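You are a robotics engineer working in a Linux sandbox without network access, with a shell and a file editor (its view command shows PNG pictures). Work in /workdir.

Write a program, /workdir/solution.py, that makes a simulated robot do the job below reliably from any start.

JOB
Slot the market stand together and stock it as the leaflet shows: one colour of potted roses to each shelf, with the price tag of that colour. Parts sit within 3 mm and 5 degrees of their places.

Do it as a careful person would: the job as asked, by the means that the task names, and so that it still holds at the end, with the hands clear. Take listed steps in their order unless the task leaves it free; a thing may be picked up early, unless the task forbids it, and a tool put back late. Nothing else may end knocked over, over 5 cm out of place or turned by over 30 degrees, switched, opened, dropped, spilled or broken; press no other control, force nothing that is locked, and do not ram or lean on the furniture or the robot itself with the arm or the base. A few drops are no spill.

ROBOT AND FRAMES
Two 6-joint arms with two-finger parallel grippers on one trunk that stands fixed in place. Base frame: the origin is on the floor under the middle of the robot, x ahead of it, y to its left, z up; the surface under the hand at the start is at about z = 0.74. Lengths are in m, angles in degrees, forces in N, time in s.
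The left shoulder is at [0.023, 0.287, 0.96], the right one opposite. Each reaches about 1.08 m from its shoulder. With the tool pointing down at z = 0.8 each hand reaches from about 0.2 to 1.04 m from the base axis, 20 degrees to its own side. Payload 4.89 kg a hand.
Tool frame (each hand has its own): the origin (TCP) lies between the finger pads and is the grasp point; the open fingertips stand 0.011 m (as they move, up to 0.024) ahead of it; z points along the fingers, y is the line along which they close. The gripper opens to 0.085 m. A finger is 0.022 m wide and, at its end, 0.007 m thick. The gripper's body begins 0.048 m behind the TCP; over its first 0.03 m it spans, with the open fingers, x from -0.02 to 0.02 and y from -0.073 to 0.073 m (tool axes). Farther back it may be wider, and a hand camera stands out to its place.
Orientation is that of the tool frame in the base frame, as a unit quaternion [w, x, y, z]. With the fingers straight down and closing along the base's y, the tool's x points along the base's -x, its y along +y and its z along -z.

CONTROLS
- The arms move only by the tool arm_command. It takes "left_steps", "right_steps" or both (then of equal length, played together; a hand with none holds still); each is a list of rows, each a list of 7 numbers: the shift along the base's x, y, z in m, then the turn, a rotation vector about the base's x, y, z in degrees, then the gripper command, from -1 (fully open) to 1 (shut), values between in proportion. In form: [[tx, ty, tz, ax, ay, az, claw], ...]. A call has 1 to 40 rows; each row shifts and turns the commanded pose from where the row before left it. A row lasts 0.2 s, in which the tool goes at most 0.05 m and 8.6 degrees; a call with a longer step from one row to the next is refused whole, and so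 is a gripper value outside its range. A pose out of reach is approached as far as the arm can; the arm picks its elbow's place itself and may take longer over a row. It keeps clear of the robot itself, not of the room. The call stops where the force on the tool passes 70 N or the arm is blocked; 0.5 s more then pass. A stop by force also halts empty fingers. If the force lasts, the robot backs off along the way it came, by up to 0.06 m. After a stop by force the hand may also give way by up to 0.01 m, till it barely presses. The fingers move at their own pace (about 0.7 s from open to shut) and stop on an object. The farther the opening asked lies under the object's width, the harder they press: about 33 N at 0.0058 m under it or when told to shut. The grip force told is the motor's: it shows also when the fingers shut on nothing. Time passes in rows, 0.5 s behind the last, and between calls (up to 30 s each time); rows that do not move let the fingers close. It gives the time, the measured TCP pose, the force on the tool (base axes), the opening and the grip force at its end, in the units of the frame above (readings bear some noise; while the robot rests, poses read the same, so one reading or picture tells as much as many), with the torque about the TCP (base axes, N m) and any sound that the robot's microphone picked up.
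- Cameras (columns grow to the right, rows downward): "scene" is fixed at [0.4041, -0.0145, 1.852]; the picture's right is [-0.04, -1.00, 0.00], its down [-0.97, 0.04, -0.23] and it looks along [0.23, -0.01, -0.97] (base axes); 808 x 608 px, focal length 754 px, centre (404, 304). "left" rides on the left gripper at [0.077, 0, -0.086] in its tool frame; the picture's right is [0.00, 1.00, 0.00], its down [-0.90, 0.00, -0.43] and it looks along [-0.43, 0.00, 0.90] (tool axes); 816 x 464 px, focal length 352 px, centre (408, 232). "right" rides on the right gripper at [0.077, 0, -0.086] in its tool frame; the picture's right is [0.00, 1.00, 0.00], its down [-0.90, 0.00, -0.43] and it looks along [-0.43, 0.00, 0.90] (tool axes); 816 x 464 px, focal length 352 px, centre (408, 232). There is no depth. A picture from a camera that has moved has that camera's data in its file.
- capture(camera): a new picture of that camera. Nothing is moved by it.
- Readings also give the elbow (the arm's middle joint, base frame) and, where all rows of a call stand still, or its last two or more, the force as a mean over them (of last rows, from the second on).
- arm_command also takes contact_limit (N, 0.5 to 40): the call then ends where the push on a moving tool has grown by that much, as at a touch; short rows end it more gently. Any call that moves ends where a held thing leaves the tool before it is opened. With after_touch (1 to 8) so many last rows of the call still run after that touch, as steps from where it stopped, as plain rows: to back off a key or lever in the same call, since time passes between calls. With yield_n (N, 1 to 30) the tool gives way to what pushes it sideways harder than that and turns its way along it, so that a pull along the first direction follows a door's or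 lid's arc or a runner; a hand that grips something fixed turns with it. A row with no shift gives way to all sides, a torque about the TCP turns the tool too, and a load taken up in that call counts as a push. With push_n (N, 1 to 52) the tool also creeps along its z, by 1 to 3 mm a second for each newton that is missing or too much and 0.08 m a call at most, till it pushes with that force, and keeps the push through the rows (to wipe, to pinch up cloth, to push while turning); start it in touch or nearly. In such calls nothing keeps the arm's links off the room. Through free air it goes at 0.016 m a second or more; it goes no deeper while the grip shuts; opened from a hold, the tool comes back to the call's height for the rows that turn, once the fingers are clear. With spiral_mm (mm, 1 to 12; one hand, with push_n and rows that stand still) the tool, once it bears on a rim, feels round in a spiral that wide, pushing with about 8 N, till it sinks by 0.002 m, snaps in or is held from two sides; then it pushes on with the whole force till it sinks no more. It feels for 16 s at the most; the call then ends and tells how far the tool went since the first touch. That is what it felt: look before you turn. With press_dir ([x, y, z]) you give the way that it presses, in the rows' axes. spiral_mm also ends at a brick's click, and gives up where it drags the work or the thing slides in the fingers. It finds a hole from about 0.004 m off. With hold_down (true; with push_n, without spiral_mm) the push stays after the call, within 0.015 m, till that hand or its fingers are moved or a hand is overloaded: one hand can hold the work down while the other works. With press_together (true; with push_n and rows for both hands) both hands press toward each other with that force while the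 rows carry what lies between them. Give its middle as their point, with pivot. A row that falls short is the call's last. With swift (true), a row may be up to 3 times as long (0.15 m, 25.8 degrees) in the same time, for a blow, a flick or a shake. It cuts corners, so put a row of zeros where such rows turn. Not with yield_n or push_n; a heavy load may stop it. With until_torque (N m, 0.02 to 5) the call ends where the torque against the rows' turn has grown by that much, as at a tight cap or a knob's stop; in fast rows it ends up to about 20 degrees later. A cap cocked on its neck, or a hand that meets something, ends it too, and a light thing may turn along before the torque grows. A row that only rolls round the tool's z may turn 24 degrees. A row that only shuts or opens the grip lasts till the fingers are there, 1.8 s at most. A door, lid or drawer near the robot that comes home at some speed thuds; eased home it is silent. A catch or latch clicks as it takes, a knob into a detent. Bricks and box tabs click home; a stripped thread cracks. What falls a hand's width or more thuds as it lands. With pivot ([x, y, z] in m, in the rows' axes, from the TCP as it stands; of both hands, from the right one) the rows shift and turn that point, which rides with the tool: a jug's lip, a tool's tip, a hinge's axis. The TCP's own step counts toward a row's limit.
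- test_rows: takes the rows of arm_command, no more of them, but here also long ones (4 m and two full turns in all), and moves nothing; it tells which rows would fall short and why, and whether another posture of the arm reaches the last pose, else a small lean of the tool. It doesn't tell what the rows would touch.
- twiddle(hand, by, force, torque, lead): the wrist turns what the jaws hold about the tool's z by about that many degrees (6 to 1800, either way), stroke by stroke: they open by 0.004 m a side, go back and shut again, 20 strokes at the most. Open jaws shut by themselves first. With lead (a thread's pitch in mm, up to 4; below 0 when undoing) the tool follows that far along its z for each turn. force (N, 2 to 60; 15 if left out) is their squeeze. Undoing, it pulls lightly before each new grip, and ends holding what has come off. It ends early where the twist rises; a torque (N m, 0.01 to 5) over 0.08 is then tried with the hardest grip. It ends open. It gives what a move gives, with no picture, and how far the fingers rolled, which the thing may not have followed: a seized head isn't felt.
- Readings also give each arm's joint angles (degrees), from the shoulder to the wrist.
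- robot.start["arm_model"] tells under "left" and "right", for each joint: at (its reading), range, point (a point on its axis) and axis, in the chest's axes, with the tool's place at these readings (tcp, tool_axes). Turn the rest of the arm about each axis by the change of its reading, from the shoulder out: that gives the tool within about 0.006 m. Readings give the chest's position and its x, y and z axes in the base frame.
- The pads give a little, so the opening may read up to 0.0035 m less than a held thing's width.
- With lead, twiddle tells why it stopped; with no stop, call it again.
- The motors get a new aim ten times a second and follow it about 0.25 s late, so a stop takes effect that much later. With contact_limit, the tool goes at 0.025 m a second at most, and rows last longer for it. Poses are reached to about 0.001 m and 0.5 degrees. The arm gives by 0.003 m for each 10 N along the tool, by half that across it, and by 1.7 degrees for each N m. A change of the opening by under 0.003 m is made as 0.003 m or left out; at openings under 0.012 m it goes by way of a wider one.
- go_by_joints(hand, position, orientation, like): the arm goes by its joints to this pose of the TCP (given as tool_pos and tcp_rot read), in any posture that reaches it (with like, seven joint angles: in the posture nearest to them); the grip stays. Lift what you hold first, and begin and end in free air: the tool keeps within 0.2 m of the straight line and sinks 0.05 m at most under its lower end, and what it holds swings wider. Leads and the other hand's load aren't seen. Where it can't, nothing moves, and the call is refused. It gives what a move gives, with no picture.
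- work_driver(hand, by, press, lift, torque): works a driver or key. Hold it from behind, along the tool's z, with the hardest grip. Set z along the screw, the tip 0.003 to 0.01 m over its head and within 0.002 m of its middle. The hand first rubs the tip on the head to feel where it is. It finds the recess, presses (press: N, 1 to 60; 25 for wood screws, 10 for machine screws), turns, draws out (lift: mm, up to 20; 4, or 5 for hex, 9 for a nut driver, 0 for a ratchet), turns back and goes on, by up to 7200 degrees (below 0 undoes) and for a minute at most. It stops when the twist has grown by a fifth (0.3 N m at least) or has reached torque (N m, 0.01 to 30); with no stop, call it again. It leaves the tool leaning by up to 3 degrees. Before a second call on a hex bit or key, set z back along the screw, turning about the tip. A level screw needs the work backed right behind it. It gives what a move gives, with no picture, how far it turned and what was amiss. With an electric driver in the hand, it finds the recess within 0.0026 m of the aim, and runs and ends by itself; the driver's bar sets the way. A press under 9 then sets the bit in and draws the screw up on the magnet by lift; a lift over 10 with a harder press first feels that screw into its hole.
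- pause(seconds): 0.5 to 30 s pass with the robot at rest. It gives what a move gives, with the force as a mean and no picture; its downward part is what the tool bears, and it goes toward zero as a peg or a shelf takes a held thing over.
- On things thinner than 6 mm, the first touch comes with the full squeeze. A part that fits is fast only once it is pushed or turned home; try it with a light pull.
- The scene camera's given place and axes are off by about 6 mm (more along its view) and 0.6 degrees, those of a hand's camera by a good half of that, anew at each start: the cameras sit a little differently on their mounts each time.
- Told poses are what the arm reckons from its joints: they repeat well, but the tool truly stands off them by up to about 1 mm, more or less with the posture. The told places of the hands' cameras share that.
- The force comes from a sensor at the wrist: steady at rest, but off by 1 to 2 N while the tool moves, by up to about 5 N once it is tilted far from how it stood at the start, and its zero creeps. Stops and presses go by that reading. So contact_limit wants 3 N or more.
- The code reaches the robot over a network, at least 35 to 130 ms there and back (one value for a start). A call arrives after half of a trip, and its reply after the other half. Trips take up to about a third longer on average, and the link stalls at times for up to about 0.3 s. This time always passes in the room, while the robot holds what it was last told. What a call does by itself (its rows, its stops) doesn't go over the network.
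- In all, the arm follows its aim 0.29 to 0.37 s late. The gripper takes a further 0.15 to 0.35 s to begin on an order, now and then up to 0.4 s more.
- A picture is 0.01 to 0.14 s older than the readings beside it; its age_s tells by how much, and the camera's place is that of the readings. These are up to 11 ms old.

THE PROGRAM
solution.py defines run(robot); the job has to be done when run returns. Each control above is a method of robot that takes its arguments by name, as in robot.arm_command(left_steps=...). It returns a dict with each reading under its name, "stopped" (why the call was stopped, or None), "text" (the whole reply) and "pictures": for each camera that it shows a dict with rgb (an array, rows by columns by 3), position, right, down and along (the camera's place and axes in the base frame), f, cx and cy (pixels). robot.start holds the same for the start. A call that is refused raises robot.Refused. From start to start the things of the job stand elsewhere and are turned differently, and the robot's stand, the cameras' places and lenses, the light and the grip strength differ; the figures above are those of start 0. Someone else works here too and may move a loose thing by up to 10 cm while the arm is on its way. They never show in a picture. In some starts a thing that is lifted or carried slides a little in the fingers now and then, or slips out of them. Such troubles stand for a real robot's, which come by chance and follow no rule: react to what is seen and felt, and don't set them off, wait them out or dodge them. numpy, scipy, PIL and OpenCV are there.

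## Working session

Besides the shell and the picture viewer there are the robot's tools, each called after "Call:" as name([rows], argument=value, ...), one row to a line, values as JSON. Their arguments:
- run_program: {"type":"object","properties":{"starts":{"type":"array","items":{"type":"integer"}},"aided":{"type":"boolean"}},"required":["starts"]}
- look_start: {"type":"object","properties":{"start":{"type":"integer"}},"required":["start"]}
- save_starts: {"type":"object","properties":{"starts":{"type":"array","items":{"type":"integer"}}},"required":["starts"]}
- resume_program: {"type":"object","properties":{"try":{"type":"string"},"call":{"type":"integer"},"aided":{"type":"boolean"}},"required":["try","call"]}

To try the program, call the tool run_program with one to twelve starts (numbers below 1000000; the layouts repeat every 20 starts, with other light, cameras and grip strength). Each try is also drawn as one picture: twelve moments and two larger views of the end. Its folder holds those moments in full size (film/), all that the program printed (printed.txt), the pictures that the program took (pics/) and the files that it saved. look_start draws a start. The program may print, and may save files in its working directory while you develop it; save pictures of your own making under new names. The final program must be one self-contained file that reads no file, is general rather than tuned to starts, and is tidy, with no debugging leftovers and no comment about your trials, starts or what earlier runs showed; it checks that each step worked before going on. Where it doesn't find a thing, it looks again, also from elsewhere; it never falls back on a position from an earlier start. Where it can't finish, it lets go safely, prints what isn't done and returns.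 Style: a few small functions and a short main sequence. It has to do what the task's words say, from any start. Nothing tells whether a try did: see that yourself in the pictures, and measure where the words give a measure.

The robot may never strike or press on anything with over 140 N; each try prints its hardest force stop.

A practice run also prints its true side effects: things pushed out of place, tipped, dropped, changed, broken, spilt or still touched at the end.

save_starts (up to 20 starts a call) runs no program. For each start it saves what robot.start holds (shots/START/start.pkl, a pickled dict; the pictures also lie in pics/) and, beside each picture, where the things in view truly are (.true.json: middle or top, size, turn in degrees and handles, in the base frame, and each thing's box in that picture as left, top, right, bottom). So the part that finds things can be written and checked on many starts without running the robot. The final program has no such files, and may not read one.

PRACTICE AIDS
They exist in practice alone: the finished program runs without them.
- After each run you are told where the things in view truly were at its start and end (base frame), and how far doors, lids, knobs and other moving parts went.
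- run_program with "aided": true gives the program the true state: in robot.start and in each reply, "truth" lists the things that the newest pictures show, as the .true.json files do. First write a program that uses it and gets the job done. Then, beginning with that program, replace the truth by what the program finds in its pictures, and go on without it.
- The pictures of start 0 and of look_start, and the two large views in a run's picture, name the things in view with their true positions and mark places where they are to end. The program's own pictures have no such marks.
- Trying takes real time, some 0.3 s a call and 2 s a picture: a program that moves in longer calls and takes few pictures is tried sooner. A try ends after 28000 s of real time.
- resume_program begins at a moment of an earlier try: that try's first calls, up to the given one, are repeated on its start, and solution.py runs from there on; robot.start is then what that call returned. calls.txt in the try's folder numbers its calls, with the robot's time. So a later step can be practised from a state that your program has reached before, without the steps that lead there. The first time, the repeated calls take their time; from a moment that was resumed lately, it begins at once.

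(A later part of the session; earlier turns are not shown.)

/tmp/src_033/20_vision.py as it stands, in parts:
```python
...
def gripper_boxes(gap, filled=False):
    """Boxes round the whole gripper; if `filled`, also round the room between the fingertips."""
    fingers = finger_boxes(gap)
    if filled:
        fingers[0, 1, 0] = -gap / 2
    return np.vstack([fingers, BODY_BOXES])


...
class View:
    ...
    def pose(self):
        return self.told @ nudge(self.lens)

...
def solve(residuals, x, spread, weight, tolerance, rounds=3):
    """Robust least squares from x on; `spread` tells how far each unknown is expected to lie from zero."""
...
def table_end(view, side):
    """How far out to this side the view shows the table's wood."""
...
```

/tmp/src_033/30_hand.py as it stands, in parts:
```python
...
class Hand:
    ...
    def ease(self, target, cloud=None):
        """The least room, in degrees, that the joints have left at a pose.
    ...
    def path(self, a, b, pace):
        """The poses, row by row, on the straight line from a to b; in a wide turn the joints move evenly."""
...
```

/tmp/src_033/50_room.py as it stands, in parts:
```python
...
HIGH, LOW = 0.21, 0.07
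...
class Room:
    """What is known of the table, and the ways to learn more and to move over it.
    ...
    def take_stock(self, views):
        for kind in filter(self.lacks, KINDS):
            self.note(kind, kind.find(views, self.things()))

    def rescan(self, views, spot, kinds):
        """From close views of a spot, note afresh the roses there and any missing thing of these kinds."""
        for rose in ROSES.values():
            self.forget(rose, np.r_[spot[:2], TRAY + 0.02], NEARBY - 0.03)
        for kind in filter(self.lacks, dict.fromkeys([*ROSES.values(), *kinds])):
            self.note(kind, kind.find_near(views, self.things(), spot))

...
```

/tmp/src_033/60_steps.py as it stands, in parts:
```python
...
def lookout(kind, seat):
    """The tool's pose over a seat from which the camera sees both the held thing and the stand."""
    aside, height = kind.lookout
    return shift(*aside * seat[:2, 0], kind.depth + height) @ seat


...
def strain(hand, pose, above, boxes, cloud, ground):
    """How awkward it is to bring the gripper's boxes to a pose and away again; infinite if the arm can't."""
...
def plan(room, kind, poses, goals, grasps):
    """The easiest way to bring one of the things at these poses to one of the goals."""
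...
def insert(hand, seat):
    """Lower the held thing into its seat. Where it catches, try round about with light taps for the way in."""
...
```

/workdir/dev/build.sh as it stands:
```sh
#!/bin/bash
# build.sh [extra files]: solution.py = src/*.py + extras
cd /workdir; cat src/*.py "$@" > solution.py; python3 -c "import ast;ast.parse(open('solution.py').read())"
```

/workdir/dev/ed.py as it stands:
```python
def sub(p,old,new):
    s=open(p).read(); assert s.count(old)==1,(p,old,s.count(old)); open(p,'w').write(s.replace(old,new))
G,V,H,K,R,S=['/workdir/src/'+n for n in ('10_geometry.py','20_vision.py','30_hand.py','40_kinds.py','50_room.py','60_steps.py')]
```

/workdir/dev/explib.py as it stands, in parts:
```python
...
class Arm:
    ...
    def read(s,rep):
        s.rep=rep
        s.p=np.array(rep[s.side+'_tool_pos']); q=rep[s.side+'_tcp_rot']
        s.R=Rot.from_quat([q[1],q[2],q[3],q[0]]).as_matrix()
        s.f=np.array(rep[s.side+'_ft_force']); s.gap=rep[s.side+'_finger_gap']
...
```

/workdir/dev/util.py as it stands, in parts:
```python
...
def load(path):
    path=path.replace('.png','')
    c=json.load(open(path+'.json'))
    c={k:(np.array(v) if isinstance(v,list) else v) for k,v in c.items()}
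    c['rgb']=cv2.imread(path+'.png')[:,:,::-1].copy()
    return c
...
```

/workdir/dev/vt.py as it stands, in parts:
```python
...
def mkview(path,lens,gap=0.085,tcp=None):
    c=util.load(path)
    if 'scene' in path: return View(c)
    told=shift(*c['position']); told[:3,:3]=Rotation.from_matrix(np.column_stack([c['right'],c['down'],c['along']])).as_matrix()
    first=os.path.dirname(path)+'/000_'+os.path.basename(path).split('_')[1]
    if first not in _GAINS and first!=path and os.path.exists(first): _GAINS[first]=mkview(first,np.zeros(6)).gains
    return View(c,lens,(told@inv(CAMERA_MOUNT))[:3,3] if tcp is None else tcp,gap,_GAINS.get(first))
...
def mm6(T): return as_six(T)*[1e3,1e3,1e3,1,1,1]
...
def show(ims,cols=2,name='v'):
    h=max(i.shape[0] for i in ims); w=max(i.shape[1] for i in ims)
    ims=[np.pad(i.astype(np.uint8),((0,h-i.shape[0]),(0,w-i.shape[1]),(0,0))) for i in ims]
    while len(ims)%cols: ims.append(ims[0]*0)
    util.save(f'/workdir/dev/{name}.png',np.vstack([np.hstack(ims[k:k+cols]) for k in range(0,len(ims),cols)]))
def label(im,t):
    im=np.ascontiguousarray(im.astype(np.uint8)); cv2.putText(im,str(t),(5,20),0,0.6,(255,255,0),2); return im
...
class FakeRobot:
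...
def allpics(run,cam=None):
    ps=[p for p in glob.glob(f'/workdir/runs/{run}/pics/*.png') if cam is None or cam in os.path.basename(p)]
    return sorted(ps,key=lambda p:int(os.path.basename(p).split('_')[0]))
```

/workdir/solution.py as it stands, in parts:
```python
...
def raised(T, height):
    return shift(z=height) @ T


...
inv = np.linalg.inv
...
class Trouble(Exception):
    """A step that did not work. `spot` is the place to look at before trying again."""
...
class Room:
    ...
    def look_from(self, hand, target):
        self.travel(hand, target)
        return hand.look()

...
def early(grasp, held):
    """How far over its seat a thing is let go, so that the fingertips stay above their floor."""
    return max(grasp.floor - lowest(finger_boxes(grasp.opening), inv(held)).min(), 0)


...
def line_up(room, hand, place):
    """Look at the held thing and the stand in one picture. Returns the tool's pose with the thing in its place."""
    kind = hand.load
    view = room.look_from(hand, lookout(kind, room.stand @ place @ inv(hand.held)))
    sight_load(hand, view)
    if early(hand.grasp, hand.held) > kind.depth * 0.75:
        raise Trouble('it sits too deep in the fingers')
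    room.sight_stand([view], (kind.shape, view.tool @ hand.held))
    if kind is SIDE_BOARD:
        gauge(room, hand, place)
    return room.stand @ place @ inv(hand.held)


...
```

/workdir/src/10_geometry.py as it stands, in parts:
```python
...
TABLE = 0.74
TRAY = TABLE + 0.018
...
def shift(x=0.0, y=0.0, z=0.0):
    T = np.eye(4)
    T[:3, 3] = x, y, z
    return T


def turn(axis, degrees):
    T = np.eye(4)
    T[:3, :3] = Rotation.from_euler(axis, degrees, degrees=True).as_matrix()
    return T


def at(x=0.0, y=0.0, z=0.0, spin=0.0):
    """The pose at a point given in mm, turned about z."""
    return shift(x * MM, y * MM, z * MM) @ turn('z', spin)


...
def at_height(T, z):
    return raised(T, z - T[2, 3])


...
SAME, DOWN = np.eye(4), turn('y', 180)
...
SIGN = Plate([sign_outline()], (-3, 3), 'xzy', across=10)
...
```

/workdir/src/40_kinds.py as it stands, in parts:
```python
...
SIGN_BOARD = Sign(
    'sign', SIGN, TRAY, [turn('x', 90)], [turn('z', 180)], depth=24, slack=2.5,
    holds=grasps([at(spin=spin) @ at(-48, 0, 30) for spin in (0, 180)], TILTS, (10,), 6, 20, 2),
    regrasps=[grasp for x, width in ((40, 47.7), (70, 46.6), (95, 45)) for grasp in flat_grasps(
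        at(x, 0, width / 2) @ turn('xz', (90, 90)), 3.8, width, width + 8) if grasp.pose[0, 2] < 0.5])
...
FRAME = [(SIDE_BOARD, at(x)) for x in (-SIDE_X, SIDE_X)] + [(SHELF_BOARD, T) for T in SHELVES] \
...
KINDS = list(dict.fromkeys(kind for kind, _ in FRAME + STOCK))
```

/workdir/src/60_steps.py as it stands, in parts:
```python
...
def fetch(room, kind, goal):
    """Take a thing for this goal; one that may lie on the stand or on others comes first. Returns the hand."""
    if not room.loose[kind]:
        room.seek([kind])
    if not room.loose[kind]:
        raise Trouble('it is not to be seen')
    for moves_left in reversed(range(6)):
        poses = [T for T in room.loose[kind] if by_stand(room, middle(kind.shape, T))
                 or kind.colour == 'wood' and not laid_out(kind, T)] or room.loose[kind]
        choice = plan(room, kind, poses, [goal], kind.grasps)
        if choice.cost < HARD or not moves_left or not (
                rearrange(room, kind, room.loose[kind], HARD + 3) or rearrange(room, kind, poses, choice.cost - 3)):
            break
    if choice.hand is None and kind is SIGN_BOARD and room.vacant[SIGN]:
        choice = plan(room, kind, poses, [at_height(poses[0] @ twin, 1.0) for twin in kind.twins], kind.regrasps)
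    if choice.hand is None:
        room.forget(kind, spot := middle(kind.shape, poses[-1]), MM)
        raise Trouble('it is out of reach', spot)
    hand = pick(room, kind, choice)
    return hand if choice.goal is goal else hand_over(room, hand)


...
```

View /workdir/dev/v.png

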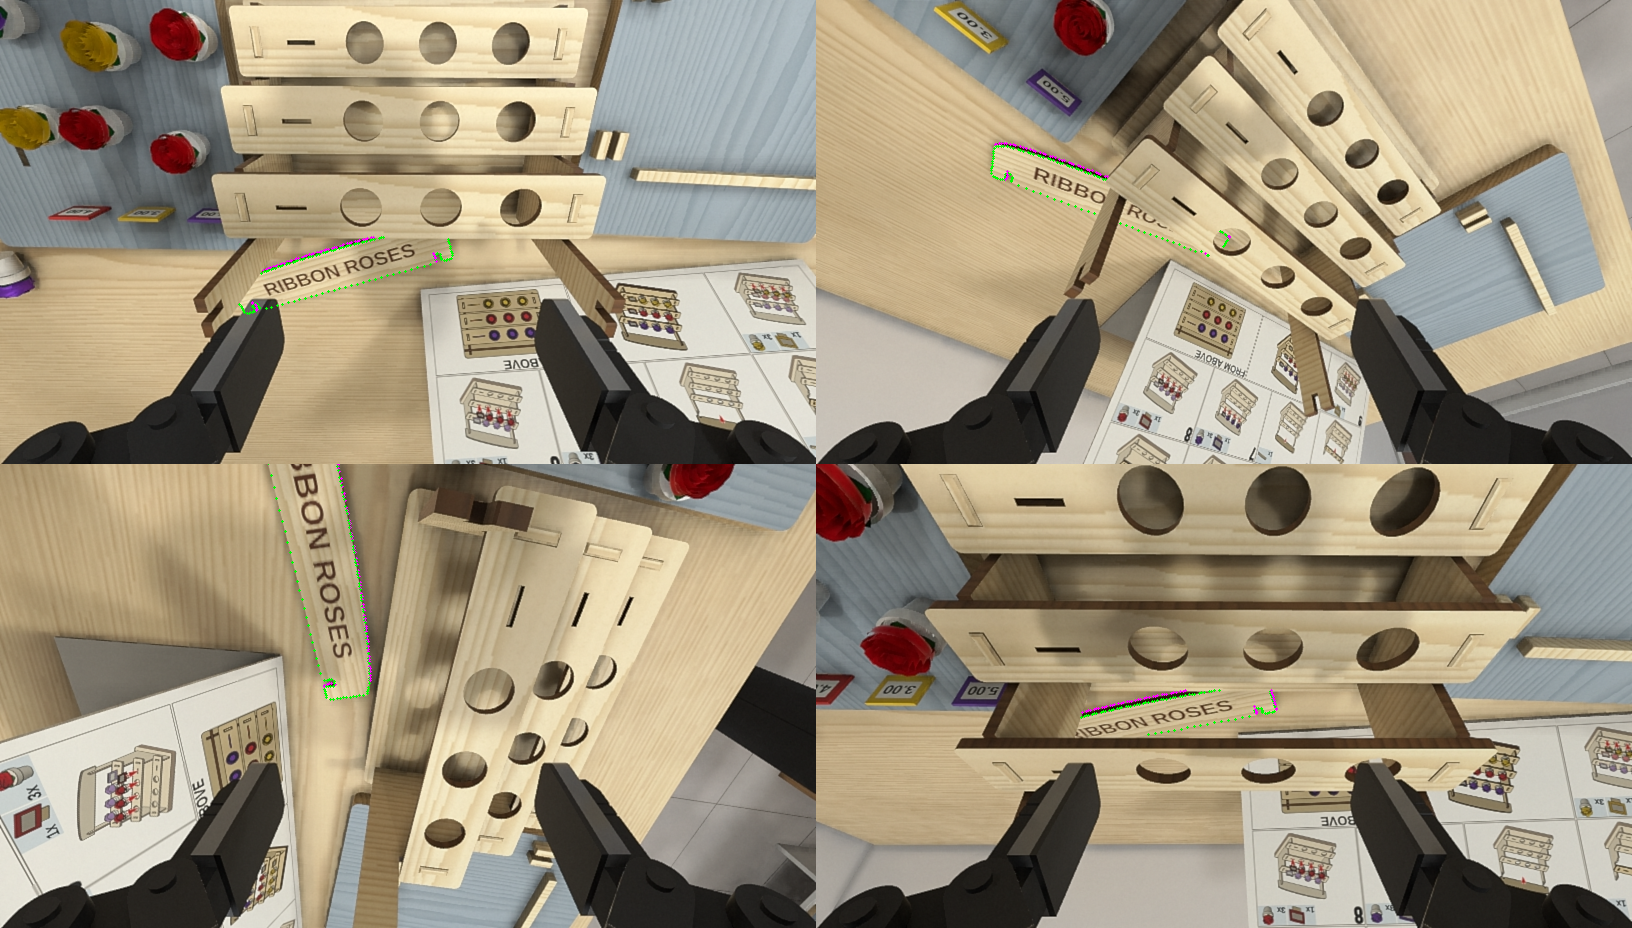

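```bash
cd /workdir && cat > dev/t76.py <<'E'
exec(open('/workdir/dev/vt.py').read())
room=Room(FakeRobot(218)); room.stand=shift(0.7642,-0.1243,TRAY)@turn('z',-89.9); room.built=list(FRAME[:5]); room.headroom=LOW
room.left.bound=0.55; room.right.bound=0.65
T=pickle.load(open('/tmp/sign218.pkl','rb')); k=SIGN_BOARD; room.loose[k]=[T]
room.vacant[SIGN]=[at(720.8,56.1,758,177.2)]
cloud=room.cloud(but=T)
print(plan(room,k,[T],[at_height(T@tw,1.0) for tw in k.twins],k.regrasps).cost)
for tw in k.twins:
  for g in k.regrasps:
    S=T@tw@g.pose
    if not (S[2,2]<0.05 and abs(S[2,1])<0.6): continue
    for h in room.hands:
        a=h.chain.solve(S)
        if a is None: continue
        E=at_height(T@tw,1.0)@g.pose
        print(h.name,mm6(S@DOWN).round(),'ease %.0f %.0f above %.0f'%(h.ease(S),h.ease(S,cloud),h.ease(S@at(z=-60))),'strain %.1f'%strain(h,S,S@at(z=-60),gripper_boxes(g.opening,True),cloud,TABLE),'end %.1f'%strain(h,E,lookout(k,E),gripper_boxes(g.opening),cloud,TRAY))
E
python dev/t76.py
```

```text
inf
right [ 934. -240.  761.   -1.   -1.  108.] ease 26 -1 above 24 strain inf end inf
right [ 935. -242.  763.  -24.   16.  105.] ease 28 -1 above 27 strain inf end inf
right [ 934. -238.  763.   23.  -18.  106.] ease 16 16 above 10 strain 1.5 end inf
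right [ 934. -240.  761.    1.   -1.  -72.] ease 26 -1 above 24 strain inf end inf
right [ 934. -238.  763.   17.   21.  -71.] ease 16 16 above 10 strain 1.5 end inf
right [ 935. -242.  763.  -15.  -22.  -71.] ease 28 -1 above 27 strain inf end inf
right [ 944. -268.  761.   -1.   -1.  108.] ease 24 -1 above 22 strain inf end inf
right [ 944. -270.  763.  -24.   16.  105.] ease 27 -1 above 27 strain inf end inf
right [ 943. -267.  763.   23.  -18.  106.] ease 11 11 above 1 strain inf end inf
right [ 944. -268.  761.    1.   -1.  -72.] ease 24 -1 above 22 strain inf end inf
right [ 943. -267.  763.   17.   21.  -71.] ease 11 11 above 1 strain inf end inf
right [ 944. -270.  763.  -15.  -22.  -71.] ease 27 -1 above 27 strain inf end inf
right [ 952. -292.  761.   -1.   -1.  108.] ease 21 21 above 19 strain 0.6 end inf
right [ 952. -293.  764.  -24.   16.  105.] ease 27 -1 above 26 strain inf end inf
right [ 952. -290.  764.   23.  -18.  106.] ease 4 4 above -1 strain inf end inf
right [ 952. -292.  761.    1.   -1.  -72.] ease 21 21 above 19 strain 0.6 end inf
right [ 952. -290.  764.   17.   21.  -71.] ease 4 4 above -1 strain inf end inf
right [ 952. -293.  764.  -15.  -22.  -71.] ease 27 -1 above 26 strain inf end inf
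right [ 910. -164.  761.    1.   -1.  -72.] ease 28 -1 above 26 strain inf end inf
right [ 909. -162.  763.   17.   21.  -71.] ease 24 -1 above 21 strain inf end inf
right [ 910. -165.  763.  -15.  -22.  -71.] ease 26 -1 above 24 strain inf end inf
left [ 908. -159.  763.  -27.  -40.  -69.] ease 10 -1 above 29 strain inf end inf
right [ 908. -159.  763.  -27.  -40.  -69.] ease 20 -1 above 15 strain inf end inf
left [ 907. -153.  760.  -40.  -57.  -65.] ease -1 -1 above 24 strain inf end 0.7
right [ 907. -153.  760.  -40.  -57.  -65.] ease 7 -1 above -1 strain inf end inf
right [ 910. -164.  761.   -1.   -1.  108.] ease 28 -1 above 26 strain inf end inf
right [ 910. -165.  763.  -24.   16.  105.] ease 26 -1 above 24 strain inf end inf
right [ 909. -162.  763.   23.  -18.  106.] ease 24 -1 above 21 strain inf end inf
left [ 908. -159.  763.  -43.   30.  101.] ease 10 -1 above 29 strain inf end inf
right [ 908. -159.  763.  -43.   30.  101.] ease 20 -1 above 15 strain inf end inf
left [ 907. -153.  760.  -61.   43.   94.] ease -1 -1 above 24 strain inf end inf
right [ 907. -153.  760.  -61.   43.   94.] ease 7 -1 above -1 strain inf end inf
right [ 901. -135.  761.    1.   -1.  -72.] ease 27 27 above 26 strain 4.1 end inf
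right [ 901. -133.  763.   17.   21.  -71.] ease 26 -1 above 23 strain inf end inf
right [ 902. -137.  763.  -15.  -22.  -71.] ease 24 -1 above 21 strain inf end inf
left [ 900. -130.  763.  -27.  -40.  -69.] ease 23 -1 above 37 strain inf end 1.6
right [ 900. -130.  763.  -27.  -40.  -69.] ease 16 -1 above 9 strain inf end inf
left [ 898. -124.  760.  -40.  -57.  -65.] ease -1 -1 above 23 strain inf end 0.1
right [ 898. -124.  760.  -40.  -57.  -65.] ease -6 -1 above -1 strain inf end inf
right [ 901. -135.  761.   -1.   -1.  108.] ease 27 27 above 26 strain 4.1 end inf
right [ 902. -137.  763.  -24.   16.  105.] ease 24 -1 above 21 strain inf end inf
right [ 901. -133.  763.   23.  -18.  106.] ease 26 -1 above 23 strain inf end inf
left [ 900. -130.  763.  -43.   30.  101.] ease 23 -1 above 37 strain inf end inf
right [ 900. -130.  763.  -43.   30.  101.] ease 16 -1 above 9 strain inf end inf
left [ 898. -124.  760.  -61.   43.   94.] ease -1 -1 above 23 strain inf end 1.1
right [ 898. -124.  760.  -61.   43.   94.] ease -6 -1 above -1 strain inf end inf
right [ 895. -111.  761.    1.   -1.  -72.] ease 27 27 above 25 strain 16.7 end inf
right [ 894. -109.  764.   17.   21.  -71.] ease 26 -1 above 24 strain inf end inf
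left [ 895. -112.  764.  -15.  -22.  -71.] ease 10 -1 above 21 strain inf end inf
right [ 895. -112.  764.  -15.  -22.  -71.] ease 22 -1 above 18 strain inf end inf
left [ 893. -106.  763.  -27.  -40.  -69.] ease 31 -1 above 38 strain inf end 0.6
right [ 893. -106.  763.  -27.  -40.  -69.] ease 12 -1 above 1 strain inf end inf
left [ 891. -100.  760.  -40.  -57.  -65.] ease -1 -1 above 22 strain inf end 0.2
right [ 895. -111.  761.   -1.   -1.  108.] ease 27 27 above 25 strain 16.7 end inf
left [ 895. -112.  764.  -24.   16.  105.] ease 10 -1 above 21 strain inf end inf
right [ 895. -112.  764.  -24.   16.  105.] ease 22 -1 above 18 strain inf end inf
right [ 894. -109.  764.   23.  -18.  106.] ease 26 -1 above 24 strain inf end inf
left [ 893. -106.  763.  -43.   30.  101.] ease 31 -1 above 38 strain inf end inf
right [ 893. -106.  763.  -43.   30.  101.] ease 12 -1 above 1 strain inf end inf
left [ 891. -100.  760.  -61.   43.   94.] ease -1 -1 above 22 strain inf end 0.2
```

```bash
cd /workdir && cat >> dev/t76.py <<'E'
print('-----')
h=room.right
for x,y in ((0.934,-0.24),(0.952,-0.292),(0.98,-0.2),(1.0,-0.3),(0.95,0.0)):
    print(x,y,[(z,round(h.ease(shift(x,y,z)@turn('z',108)@DOWN))) for z in (0.76,0.82,0.88,0.92,0.96,1.0,1.04)])
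E
python dev/t76.py | sed -n '/-----/,$p'; grep -h "stopped\|short\|reach" runs/0{20,21,22,23,25,33}_*/log.txt | grep -v "it is out of reach" | cut -c1-260 | head -12
```

```text
-----
0.934 -0.24 [(0.76, 23), (0.82, 20), (0.88, 14), (0.92, 7), (0.96, -1), (1.0, -1), (1.04, -1)]
0.952 -0.292 [(0.76, 18), (0.82, 15), (0.88, 8), (0.92, -5), (0.96, -1), (1.0, -1), (1.04, -1)]
0.98 -0.2 [(0.76, -1), (0.82, -1), (0.88, -1), (0.92, -1), (0.96, -1), (1.0, -1), (1.04, -1)]
1.0 -0.3 [(0.76, -1), (0.82, -1), (0.88, -1), (0.92, -1), (0.96, -1), (1.0, -1), (1.04, -1)]
0.95 0.0 [(0.76, -1), (0.82, -1), (0.88, -1), (0.92, -1), (0.96, -1), (1.0, -1), (1.04, -1)]
```

```bash
cd /workdir && python - <<'E'
import sys; sys.path.insert(0,'/workdir/dev')
from ed import *
sub(S,"""        choice = plan(room, kind, poses, [at_height(poses[0] @ twin, 1.0) for twin in kind.twins], kind.regrasps)
""","""        aloft = shift(*(0.6, 0, 1.05) - poses[0][:3, 3]) @ poses[0]
        choice = plan(room, kind, poses, [aloft @ twin for twin in kind.twins], kind.regrasps)
""")
E
cat > dev/t77.py <<'E'
exec(open('/workdir/dev/vt.py').read())
run='034_start218'
room=Room(FakeRobot(218)); room.stand=shift(0.7655,-0.1248,TRAY)@turn('z',-89.9); room.built=list(FRAME[:5]); room.headroom=LOW
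lens=np.array([-0.31e-3,-0.33e-3,-5.15e-3,-0.3,0.3,0.01]); lensR=np.array([-1.61e-3,-1.99e-3,3.07e-3,-0.21,0.34,-0.01])
pr=allpics(run,'right'); vr=[mkview(p,lensR) for p in pr[1:22]]
T=pickle.load(open('/tmp/sign218.pkl','rb')); room.loose[SIGN_BOARD]=[T]
room.take_stock(vr[:8]); room.rescan(vr[8:13],np.array([0.924,-0.553,0.76]),[])
print({k.name:len(v) for k,v in room.loose.items()})
room.left.bound=0.55; room.right.bound=max(table_end(v,-1) for v in vr[:3])+0.005; print(room.right.bound)
room.vacant[SIGN]=[at(720.8,56.1,758,177.2)]
k=SIGN_BOARD; aloft = shift(*(0.6, 0, 1.05) - T[:3, 3]) @ T
c=plan(room,k,[T],[aloft@tw for tw in k.twins],k.regrasps); print(c.cost,c.hand.name,mm6(c.pose@c.twin@c.grasp.pose@DOWN))
pickle.dump(dict(stand=room.stand,loose={k.name:v for k,v in room.loose.items()},sign=room.vacant[SIGN],lens=(lens,lensR),bound=(0.55,room.right.bound),
  gains=[mkview(f'/workdir/runs/{run}/pics/000_{c}.png',np.zeros(6)).gains for c in ('left','right')]),open('/workdir/dev/s218.pkl','wb'))
E
python dev/t77.py
cat > dev/r218.py <<'E'
_RESUME=True
def _restore(room):
    st=pickle.load(open('/workdir/dev/s218.pkl','rb')); kinds={k.name:k for k in KINDS}
    room.stand=st['stand']; room.built=list(FRAME[:5]); room.loose={kinds[n]:v for n,v in st['loose'].items()}
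    room.vacant[SIGN]=st['sign']; room.headroom=LOW
    for h,l,b,g in zip(room.hands,st['lens'],st['bound'],st['gains']): h.lens[:]=l; h.bound=b; h.gains=g
Room.explore=_restore
def stock(room): pass
E
dev/build.sh dev/trace.py dev/r218.py
```

```text
{'side': 0, 'shelf': 0, 'sign': 1, 'purple rose': 3, 'purple tag': 1, 'red rose': 3, 'red tag': 1, 'yellow rose': 3, 'yellow tag': 1}
0.7800000000000008
0.5909009262878235 right [ 952.05 -291.94  761.12   -0.9    -1.16  107.59]
```

Call:
resume_program(try="034_start218", call=175, aided=true)

```text
start 218: the program ran to its end; ended at 617 s after 135 calls; force stops 0; side effects: none; picture: runs/036_start218/film.png
truly, at the start (base frame, m): stand foot middle [0.765, -0.125, 0.749], turned -90.0 degrees; stepped side middle [0.74, -0.475, 0.837], turned -91.0 degrees; stepped side middle [0.739, -0.52, 0.837], turned -91.0 degrees; stand shelf middle [0.732, 0.27, 0.773], turned -3.0 degrees; potted rose middle [0.707, -0.352, 0.782], turned -171.0 degrees; potted rose middle [0.595, -0.42, 0.782], turned -66.0 degrees; potted rose middle [0.764, -0.425, 0.782], turned -91.0 degrees; price tag middle [0.846, -0.369, 0.767], turned -91.0 degrees; stand shelf middle [0.729, 0.197, 0.773], turned -3.0 degrees; potted rose middle [0.764, -0.378, 0.782], turned 78.0 degrees; potted rose middle [0.784, -0.314, 0.782], turned -55.0 degrees; potted rose middle [0.7, -0.288, 0.782], turned 88.0 degrees; price tag middle [0.844, -0.431, 0.767], turned -91.0 degrees; stand shelf middle [0.725, 0.124, 0.773], turned -3.0 degrees; potted rose middle [0.924, -0.553, 0.756], turned 86.0 degrees; potted rose middle [0.629, -0.36, 0.782], turned -91.0 degrees
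truly, at the end (base frame, m): stand foot middle [0.766, -0.125, 0.749], turned -90.0 degrees; stepped side middle [0.766, -0.235, 0.837], turned -90.0 degrees; stepped side middle [0.767, -0.015, 0.837], turned -90.0 degrees; stand shelf middle [0.804, -0.124, 0.859], turned -90.0 degrees; potted rose middle [0.707, -0.352, 0.782], turned -171.0 degrees; potted rose middle [0.595, -0.42, 0.782], turned -66.0 degrees; potted rose middle [0.764, -0.425, 0.782], turned -91.0 degrees; price tag middle [0.846, -0.369, 0.767], turned -91.0 degrees; stand shelf middle [0.704, -0.125, 0.787], turned -90.0 degrees; potted rose middle [0.764, -0.378, 0.782], turned 78.0 degrees; potted rose middle [0.784, -0.314, 0.782], turned -55.0 degrees; potted rose middle [0.7, -0.288, 0.782], turned 88.0 degrees; price tag middle [0.844, -0.431, 0.767], turned -91.0 degrees; stand shelf middle [0.754, -0.124, 0.823], turned -90.0 degrees; potted rose middle [0.924, -0.553, 0.756], turned 86.0 degrees; potted rose middle [0.629, -0.36, 0.782], turned -91.0 degrees
sign: it does not go in
not done: purple rose
not done: purple tag
not done: purple rose
not done: purple rose
not done: red rose
not done: red tag
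not done: red rose
not done: red rose
not done: yellow rose
not done: yellow tag
not done: yellow rose
not done: yellow rose
```

```bash
cd /workdir; grep -v "^\[[0-9 ]*\]     [lr] \|capture" runs/036_start218/log.txt | cut -c1-200; grep -n "    [lr] " runs/036_start218/log.txt | cut -c1-150 | sed -n '1,30p'
```

```text
[0 0] ===== side [-110.    0.    0.]
[0 0] ===== side [110.   0.   0.]
[0 0] ===== shelf [  0. -62.  26.]
[0 0] ===== shelf [  0. -12.  62.]
[0 0] ===== shelf [ 0. 38. 98.]
[0 0] ===== sign [  0.  76. 146.]
[0 0]   plan inf
[0 0]   plan inf
[0 0]   plan inf
[0 0]   plan inf
[0 0]   plan inf
[0 0]   plan inf
[0 0]   plan inf
[0 0]   plan inf
[0 0]   plan inf
[0 0]   plan inf
[0 0]   plan inf
[0 0]   plan inf
[0 0]   plan inf
[0 0]   plan inf
[0 0]   plan inf
[0 0]   plan inf
[0 0]   plan inf
[0 0]   plan inf
[0 0]   plan inf
[0 0]   plan inf
[0 0]   plan inf
[0 0]   plan 0.6 right at [ 945. -194.  744.  -72.] grasp [ 95.  18.  22.   0. 127. 127.] tool [ 952. -292.  761.   -1.   -1.  108.]
[3 407]   confirm sign q0.92 [ 0.1 -0.  -0.2  0.   0.1 -0. ]
[5 412] HANDOVER right
[7 417]   in_hand sign [-0.1  0.2 -0.1 -0.   0.  -0.1]
[13 434] HANDED
[16 439]   in_hand sign [ 0.3 -0.4  0.  -0.  -0.   0. ]
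[16 439]   stand 1 q0.86 [-0.   -0.1  -0.06]
[37 467] TROUBLE in insert it does not go in None
[39 468]   in_hand sign [-0.1 -0.1  0.  -0.  -0.   0. ]
[39 468]   stand 1 q0.80 [ 0.05  0.08 -0.06]
[59 494] TROUBLE in insert it does not go in None
[61 495]   in_hand sign [ 0.1 -0.   0.  -0.  -0.   0. ]
[61 495]   stand 1 q0.81 [-0.14  0.1   0.05]
[81 520] TROUBLE in insert it does not go in None
[83 521]   in_hand sign [-0. -0.  0. -0. -0.  0.]
[83 521]   stand 1 q0.81 [ 0.12 -0.13 -0.02]
[103 546] TROUBLE in insert it does not go in None
[103 546] LAYDOWN [721.  56. 758. 177.] tilt 0
[105 551]   in_hand sign [-0.  0.  0. -0. -0. -0.]
[107 556]   inserted sign calls 2 [ 0.1 -0.1  0.5 -0.2  0.1 -0.1] early 0.0
[120 579] rescan 5 [721.  56. 782.] 4s {'purple rose': [[629, -360, 758, 0], [685, -424, 758, 0], [900, -550, 756, -7, 'TILT 90']], 'red rose': [[784, -314, 758, 0], [700, -288, 758, 0], [765, -378, 7
[120 579]   plan 2.3 left at [720.  56. 758. 177.] grasp [-55.   0.  42.   0. -30.   0.] tool [665.  59. 800.  -1. -30.  -3.]
[122 585]   confirm sign q0.82 [ 0.   0.  -0.   0.  -0.   0.1]
[126 597]   in_hand sign [ 0.  -0.2  0.  -0.1 -0.  -0.1]
[126 597]   stand 1 q0.84 [ 0.26 -0.02  0.  ]
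[130 608]   inserted sign calls 4 [ 0.3 -0.6 -0.1 -0.1  0.2  0. ] early 0.0
[134 613]   stand 1 q0.84 [ 0.18 -0.23 -0.06]
[134 613]   over_seat sign [ 0.2  0.1 -0.5  0.   0.1  0. ] miss 0.8
[135 618] END
31:[4 411]     r 15 CL5 [ 953.2 -292.7  761.2] F [-0.4 -0.4  0.5] gap 52.8 
32:[5 412]     r 1  [ 952.6 -292.9  762.4] F [-0.8  0.8  2.5] gap 44.8 
36:[9 428]     l 25 CL5 [ 698.9   85.9 1112.9] F [-1.9 -0.5 -1.7] gap 19.9 
37:[10 430]     l 1  [ 698.8   85.8 1112.9] F [-1.6 -0.5 -2. ] gap 6.1 
38:[11 431]     r 1  [ 581.    -0.9 1110. ] F [-0.7  1.2  1. ] gap 54.0 
43:[17 440]     l 33 CL5 e [-18.   60.1 110.5  -2.8  -4.8  -6.9] F [-1.  -0.8  0. ] gap 6.1 
44:[18 442]     l 22 CL5 e [-17.9  55.3 102.2  -2.8  -4.7  -6.4] F [-0.5 -0.3  0.4] gap 6.1 
45:[19 443]     l 20 CL5 e [-18.2  50.5  93.9  -2.6  -4.4  -5.8] F [-1.3 -0.3  0. ] gap 6.1 
46:[21 447]     l 45 CL4 e [-16.7  40.   68.3  -2.   -3.8  -4.2] F [-0.6 -0.3  0.2] gap 6.1 
47:[22 448]     l 6  e [-16.7  40.   68.4  -2.   -3.8  -4.2] F [-0.7 -0.6 -0.2] gap 6.1 
48:[23 450]     l 6  e [-17.3  39.2  69.3  -2.   -3.8  -4.2] F [-0.4 -0.3 -0.2] gap 6.1 
49:[24 451]     l 6  e [-17.2  38.1  70.   -2.1  -4.1  -3.7] F [-0.6 -0.6  0.1] gap 6.1 
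50:[25 452]     l 6  e [-17.8  38.5  71.3  -2.1  -4.1  -3.7] F [-0.6 -0.6 -0.3] gap 6.1 
51:[26 453]     l 6  e [-18.3  37.9  72.3  -2.1  -4.1  -3.7] F [-0.1 -0.5 -0.9] gap 6.1 
52:[27 455]     l 6  e [-18.6  36.8  72.6  -2.2  -4.2  -3.3] F [-1.1  0.1  0. ] gap 6.1 
53:[28 456]     l 6  e [-19.3  36.   73.6  -2.2  -4.2  -3.2] F [-1.  -0.3 -0.1] gap 6.1 
54:[29 457]     l 6  e [-19.7  36.2  75.2  -2.3  -4.2  -3.2] F [-1.1 -0.1 -0.6] gap 6.1 
55:[30 458]     l 6  e [-19.5  35.3  75.5  -2.2  -4.3  -3.1] F [-0.9 -0.4 -0.3] gap 6.1 
56:[31 460]     l 6  e [-20.   34.7  76.6  -2.6  -4.2  -3.1] F [-1.  -0.3  0. ] gap 6.1 
57:[32 461]     l 6  e [-20.7  33.7  77.6  -2.6  -4.2  -3.1] F [-1.  -0.1 -0.7] gap 6.1 
58:[33 462]     l 6  e [-20.8  33.7  77.8  -2.5  -4.3  -2.6] F [-0.7 -0.2 -0.7] gap 6.1 
59:[34 464]     l 6  e [-21.6  33.2  79.6  -2.5  -4.3  -2.6] F [-0.4 -0.3 -0.6] gap 6.1 
60:[35 465]     l 6  e [-21.6  33.2  80.5  -2.5  -4.3  -2.6] F [-0.4 -0.3 -0.1] gap 6.1 
61:[36 466]     l 6  e [-22.3  32.7  81.   -2.7  -4.5  -2.6] F [-0.6  0.  -0.6] gap 6.1 
62:[37 467]     l 6  e [-22.7  31.8  81.   -2.7  -4.5  -2.6] F [-0.8 -0.4 -0.5] gap 6.1 
67:[40 469]     l 21 CL5 e [-22.2  32.8  81.8  -2.5  -4.6  -2.1] F [-0.9 -0.5 -0.3] gap 6.1 
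68:[41 470]     l 15 CL5 e [-21.6  31.4  77.4  -2.5  -4.5  -2.1] F [-0.8 -0.2 -0.2] gap 6.1 
69:[42 472]     l 14 CL5 e [-21.6  29.1  73.   -2.5  -4.6  -2.1] F [-0.9 -0.2 -0.6] gap 6.1 
70:[43 473]     l 35 CL4 e [-20.3  26.   60.6  -2.2  -4.   -1.7] F [-0.7 -0.2  0.2] gap 6.1 
71:[44 475]     l 6  e [-20.5  26.2  61.6  -2.2  -4.2  -1.7] F [-0.7 -0.4  0.1] gap 6.1 
```

View /workdir/runs/036_start218/film.png

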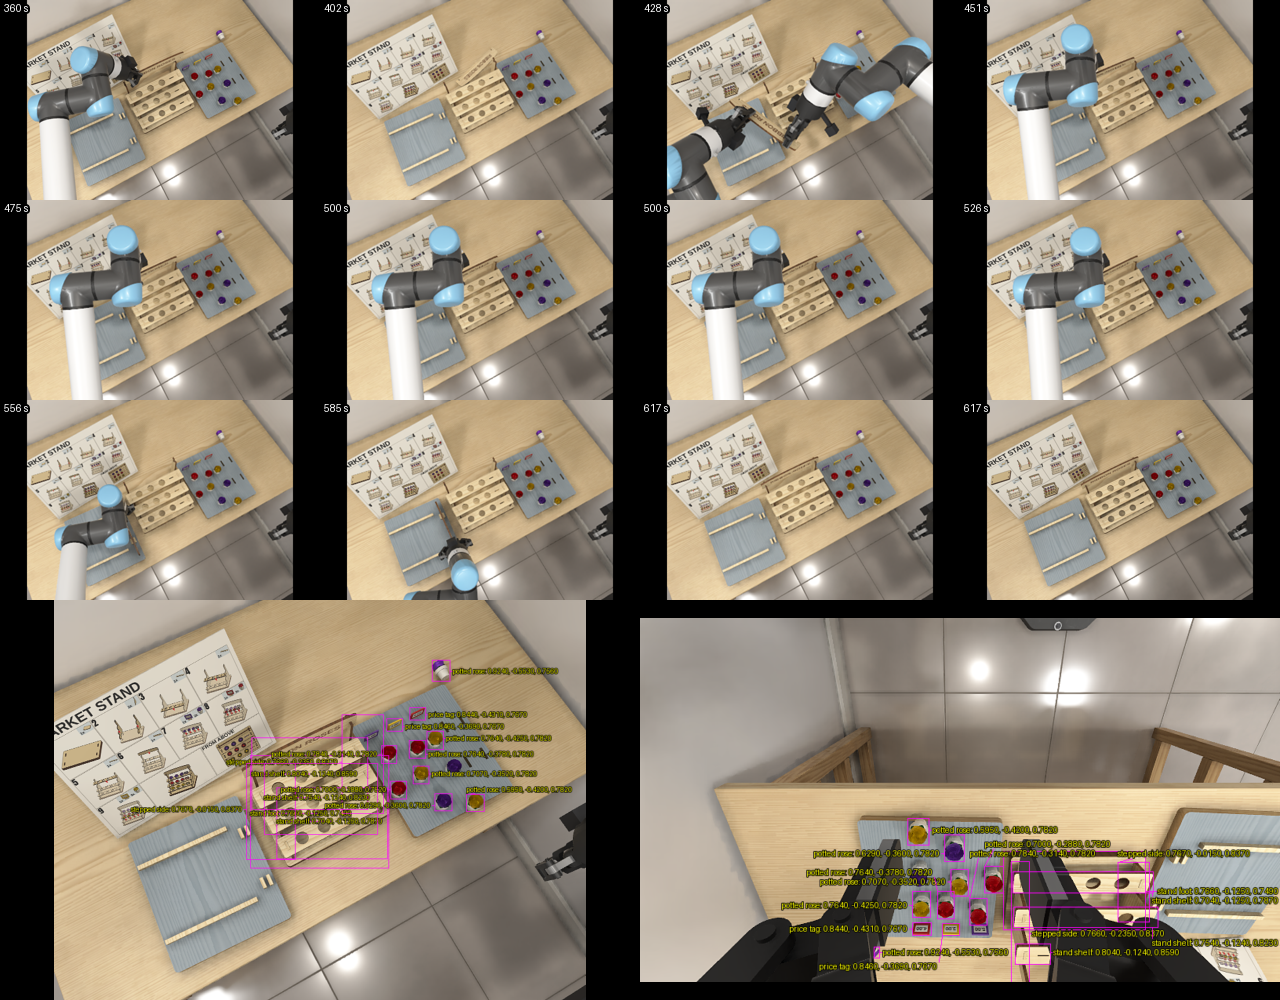

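```bash
cd /workdir && python - <<'E'
import sys; sys.path.insert(0,'/workdir/dev')
from ed import *
sub(S,"""    kind = hand.load
    view = room.look_from(hand, lookout(kind, room.stand @ place @ inv(hand.held)))
""","""    kind, seat = hand.load, room.stand @ place @ inv(hand.held)
    if hand.chain.solve(raised(seat, early(hand.grasp, hand.held))) is None:
        raise Trouble('its place is out of reach with this grasp')
    view = room.look_from(hand, lookout(kind, seat))
""")
E
dev/build.sh; awk 'length>120{print FILENAME": "FNR}' solution.py; diff -r /tmp/src_033 src
cat > dev/finals.py <<'E'
# finals.py NNN: the last close view of the stand in each try
exec(open('/workdir/dev/vt.py').read())
ims=[]
for r in sorted(glob.glob(f'/workdir/runs/{sys.argv[1]}_*')):
    run=os.path.basename(r); ps=[p for p in allpics(run) if 'scene' not in p]
    im=util.load(ps[-int(sys.argv[2]) if len(sys.argv)>2 else -5])['rgb'][:400,130:690].copy()
    ims.append(label(im,run))
show(ims,3)
E
python dev/finals.py 034
```

```text
diff -r /tmp/src_033/10_geometry.py src/10_geometry.py
116a117
>     Edges are sampled every `pitch` mm or so, and each corner `across` times through the sheet.
119c120
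<     def __init__(self, rings, depths, axes='xyz', pale=lambda u, v: False, labels=(), pitch=2.5):
---
>     def __init__(self, rings, depths, axes='xyz', pale=lambda u, v: False, labels=(), pitch=2.5, across=3):
121c122
<         self.depths = np.array(depths, float) * MM
---
>         self.depths, self.across = np.array(depths, float) * MM, across
145c146
<                 for s in (0.35, 0.5, 0.65):
---
>                 for s in np.linspace(0.35, 0.65, self.across):
229c230
< SIGN = Plate([sign_outline()], (-3, 3), 'xzy')
---
> SIGN = Plate([sign_outline()], (-3, 3), 'xzy', across=10)
diff -r /tmp/src_033/40_kinds.py src/40_kinds.py
115,116c115,125
<     def _guesses(self, views, rests, area, count):
<         return [T @ at(x) for T in super()._guesses(views, rests, area, count) for x in (0, -14, 14)]
---
>     def _fit(self, views, guess, spread, others, **options):
>         """As for any board; a rough guess is then slid along to where most edges are seen and fewest are missing."""
>         def support(x):
>             edges = [match_edges(view, self.shape, T @ at(x), self.colour, others, 2)[3] for view in views]
>             return np.clip(np.concatenate(edges) / 0.08 - 1, -1, 1).sum()
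> 
>         views = best_views(views, apply(guess, self.shape.points))
>         share, T = super()._fit(views, guess, spread, others, **options)
>         if share > 0.35 and spread[0] > 1 and abs(x := max(range(-30, 31), key=support)) > 1:
>             return super()._fit(views, T @ at(x), spread, others, **options)
>         return share, T
diff -r /tmp/src_033/60_steps.py src/60_steps.py
196c196,197
<         choice = plan(room, kind, poses, [at_height(poses[0] @ twin, 1.0) for twin in kind.twins], kind.regrasps)
---
>         aloft = shift(*(0.6, 0, 1.05) - poses[0][:3, 3]) @ poses[0]
>         choice = plan(room, kind, poses, [aloft @ twin for twin in kind.twins], kind.regrasps)
206,207c207,210
<     kind = hand.load
<     view = room.look_from(hand, lookout(kind, room.stand @ place @ inv(hand.held)))
---
>     kind, seat = hand.load, room.stand @ place @ inv(hand.held)
>     if hand.chain.solve(raised(seat, early(hand.grasp, hand.held))) is None:
>         raise Trouble('its place is out of reach with this grasp')
>     view = room.look_from(hand, lookout(kind, seat))
```

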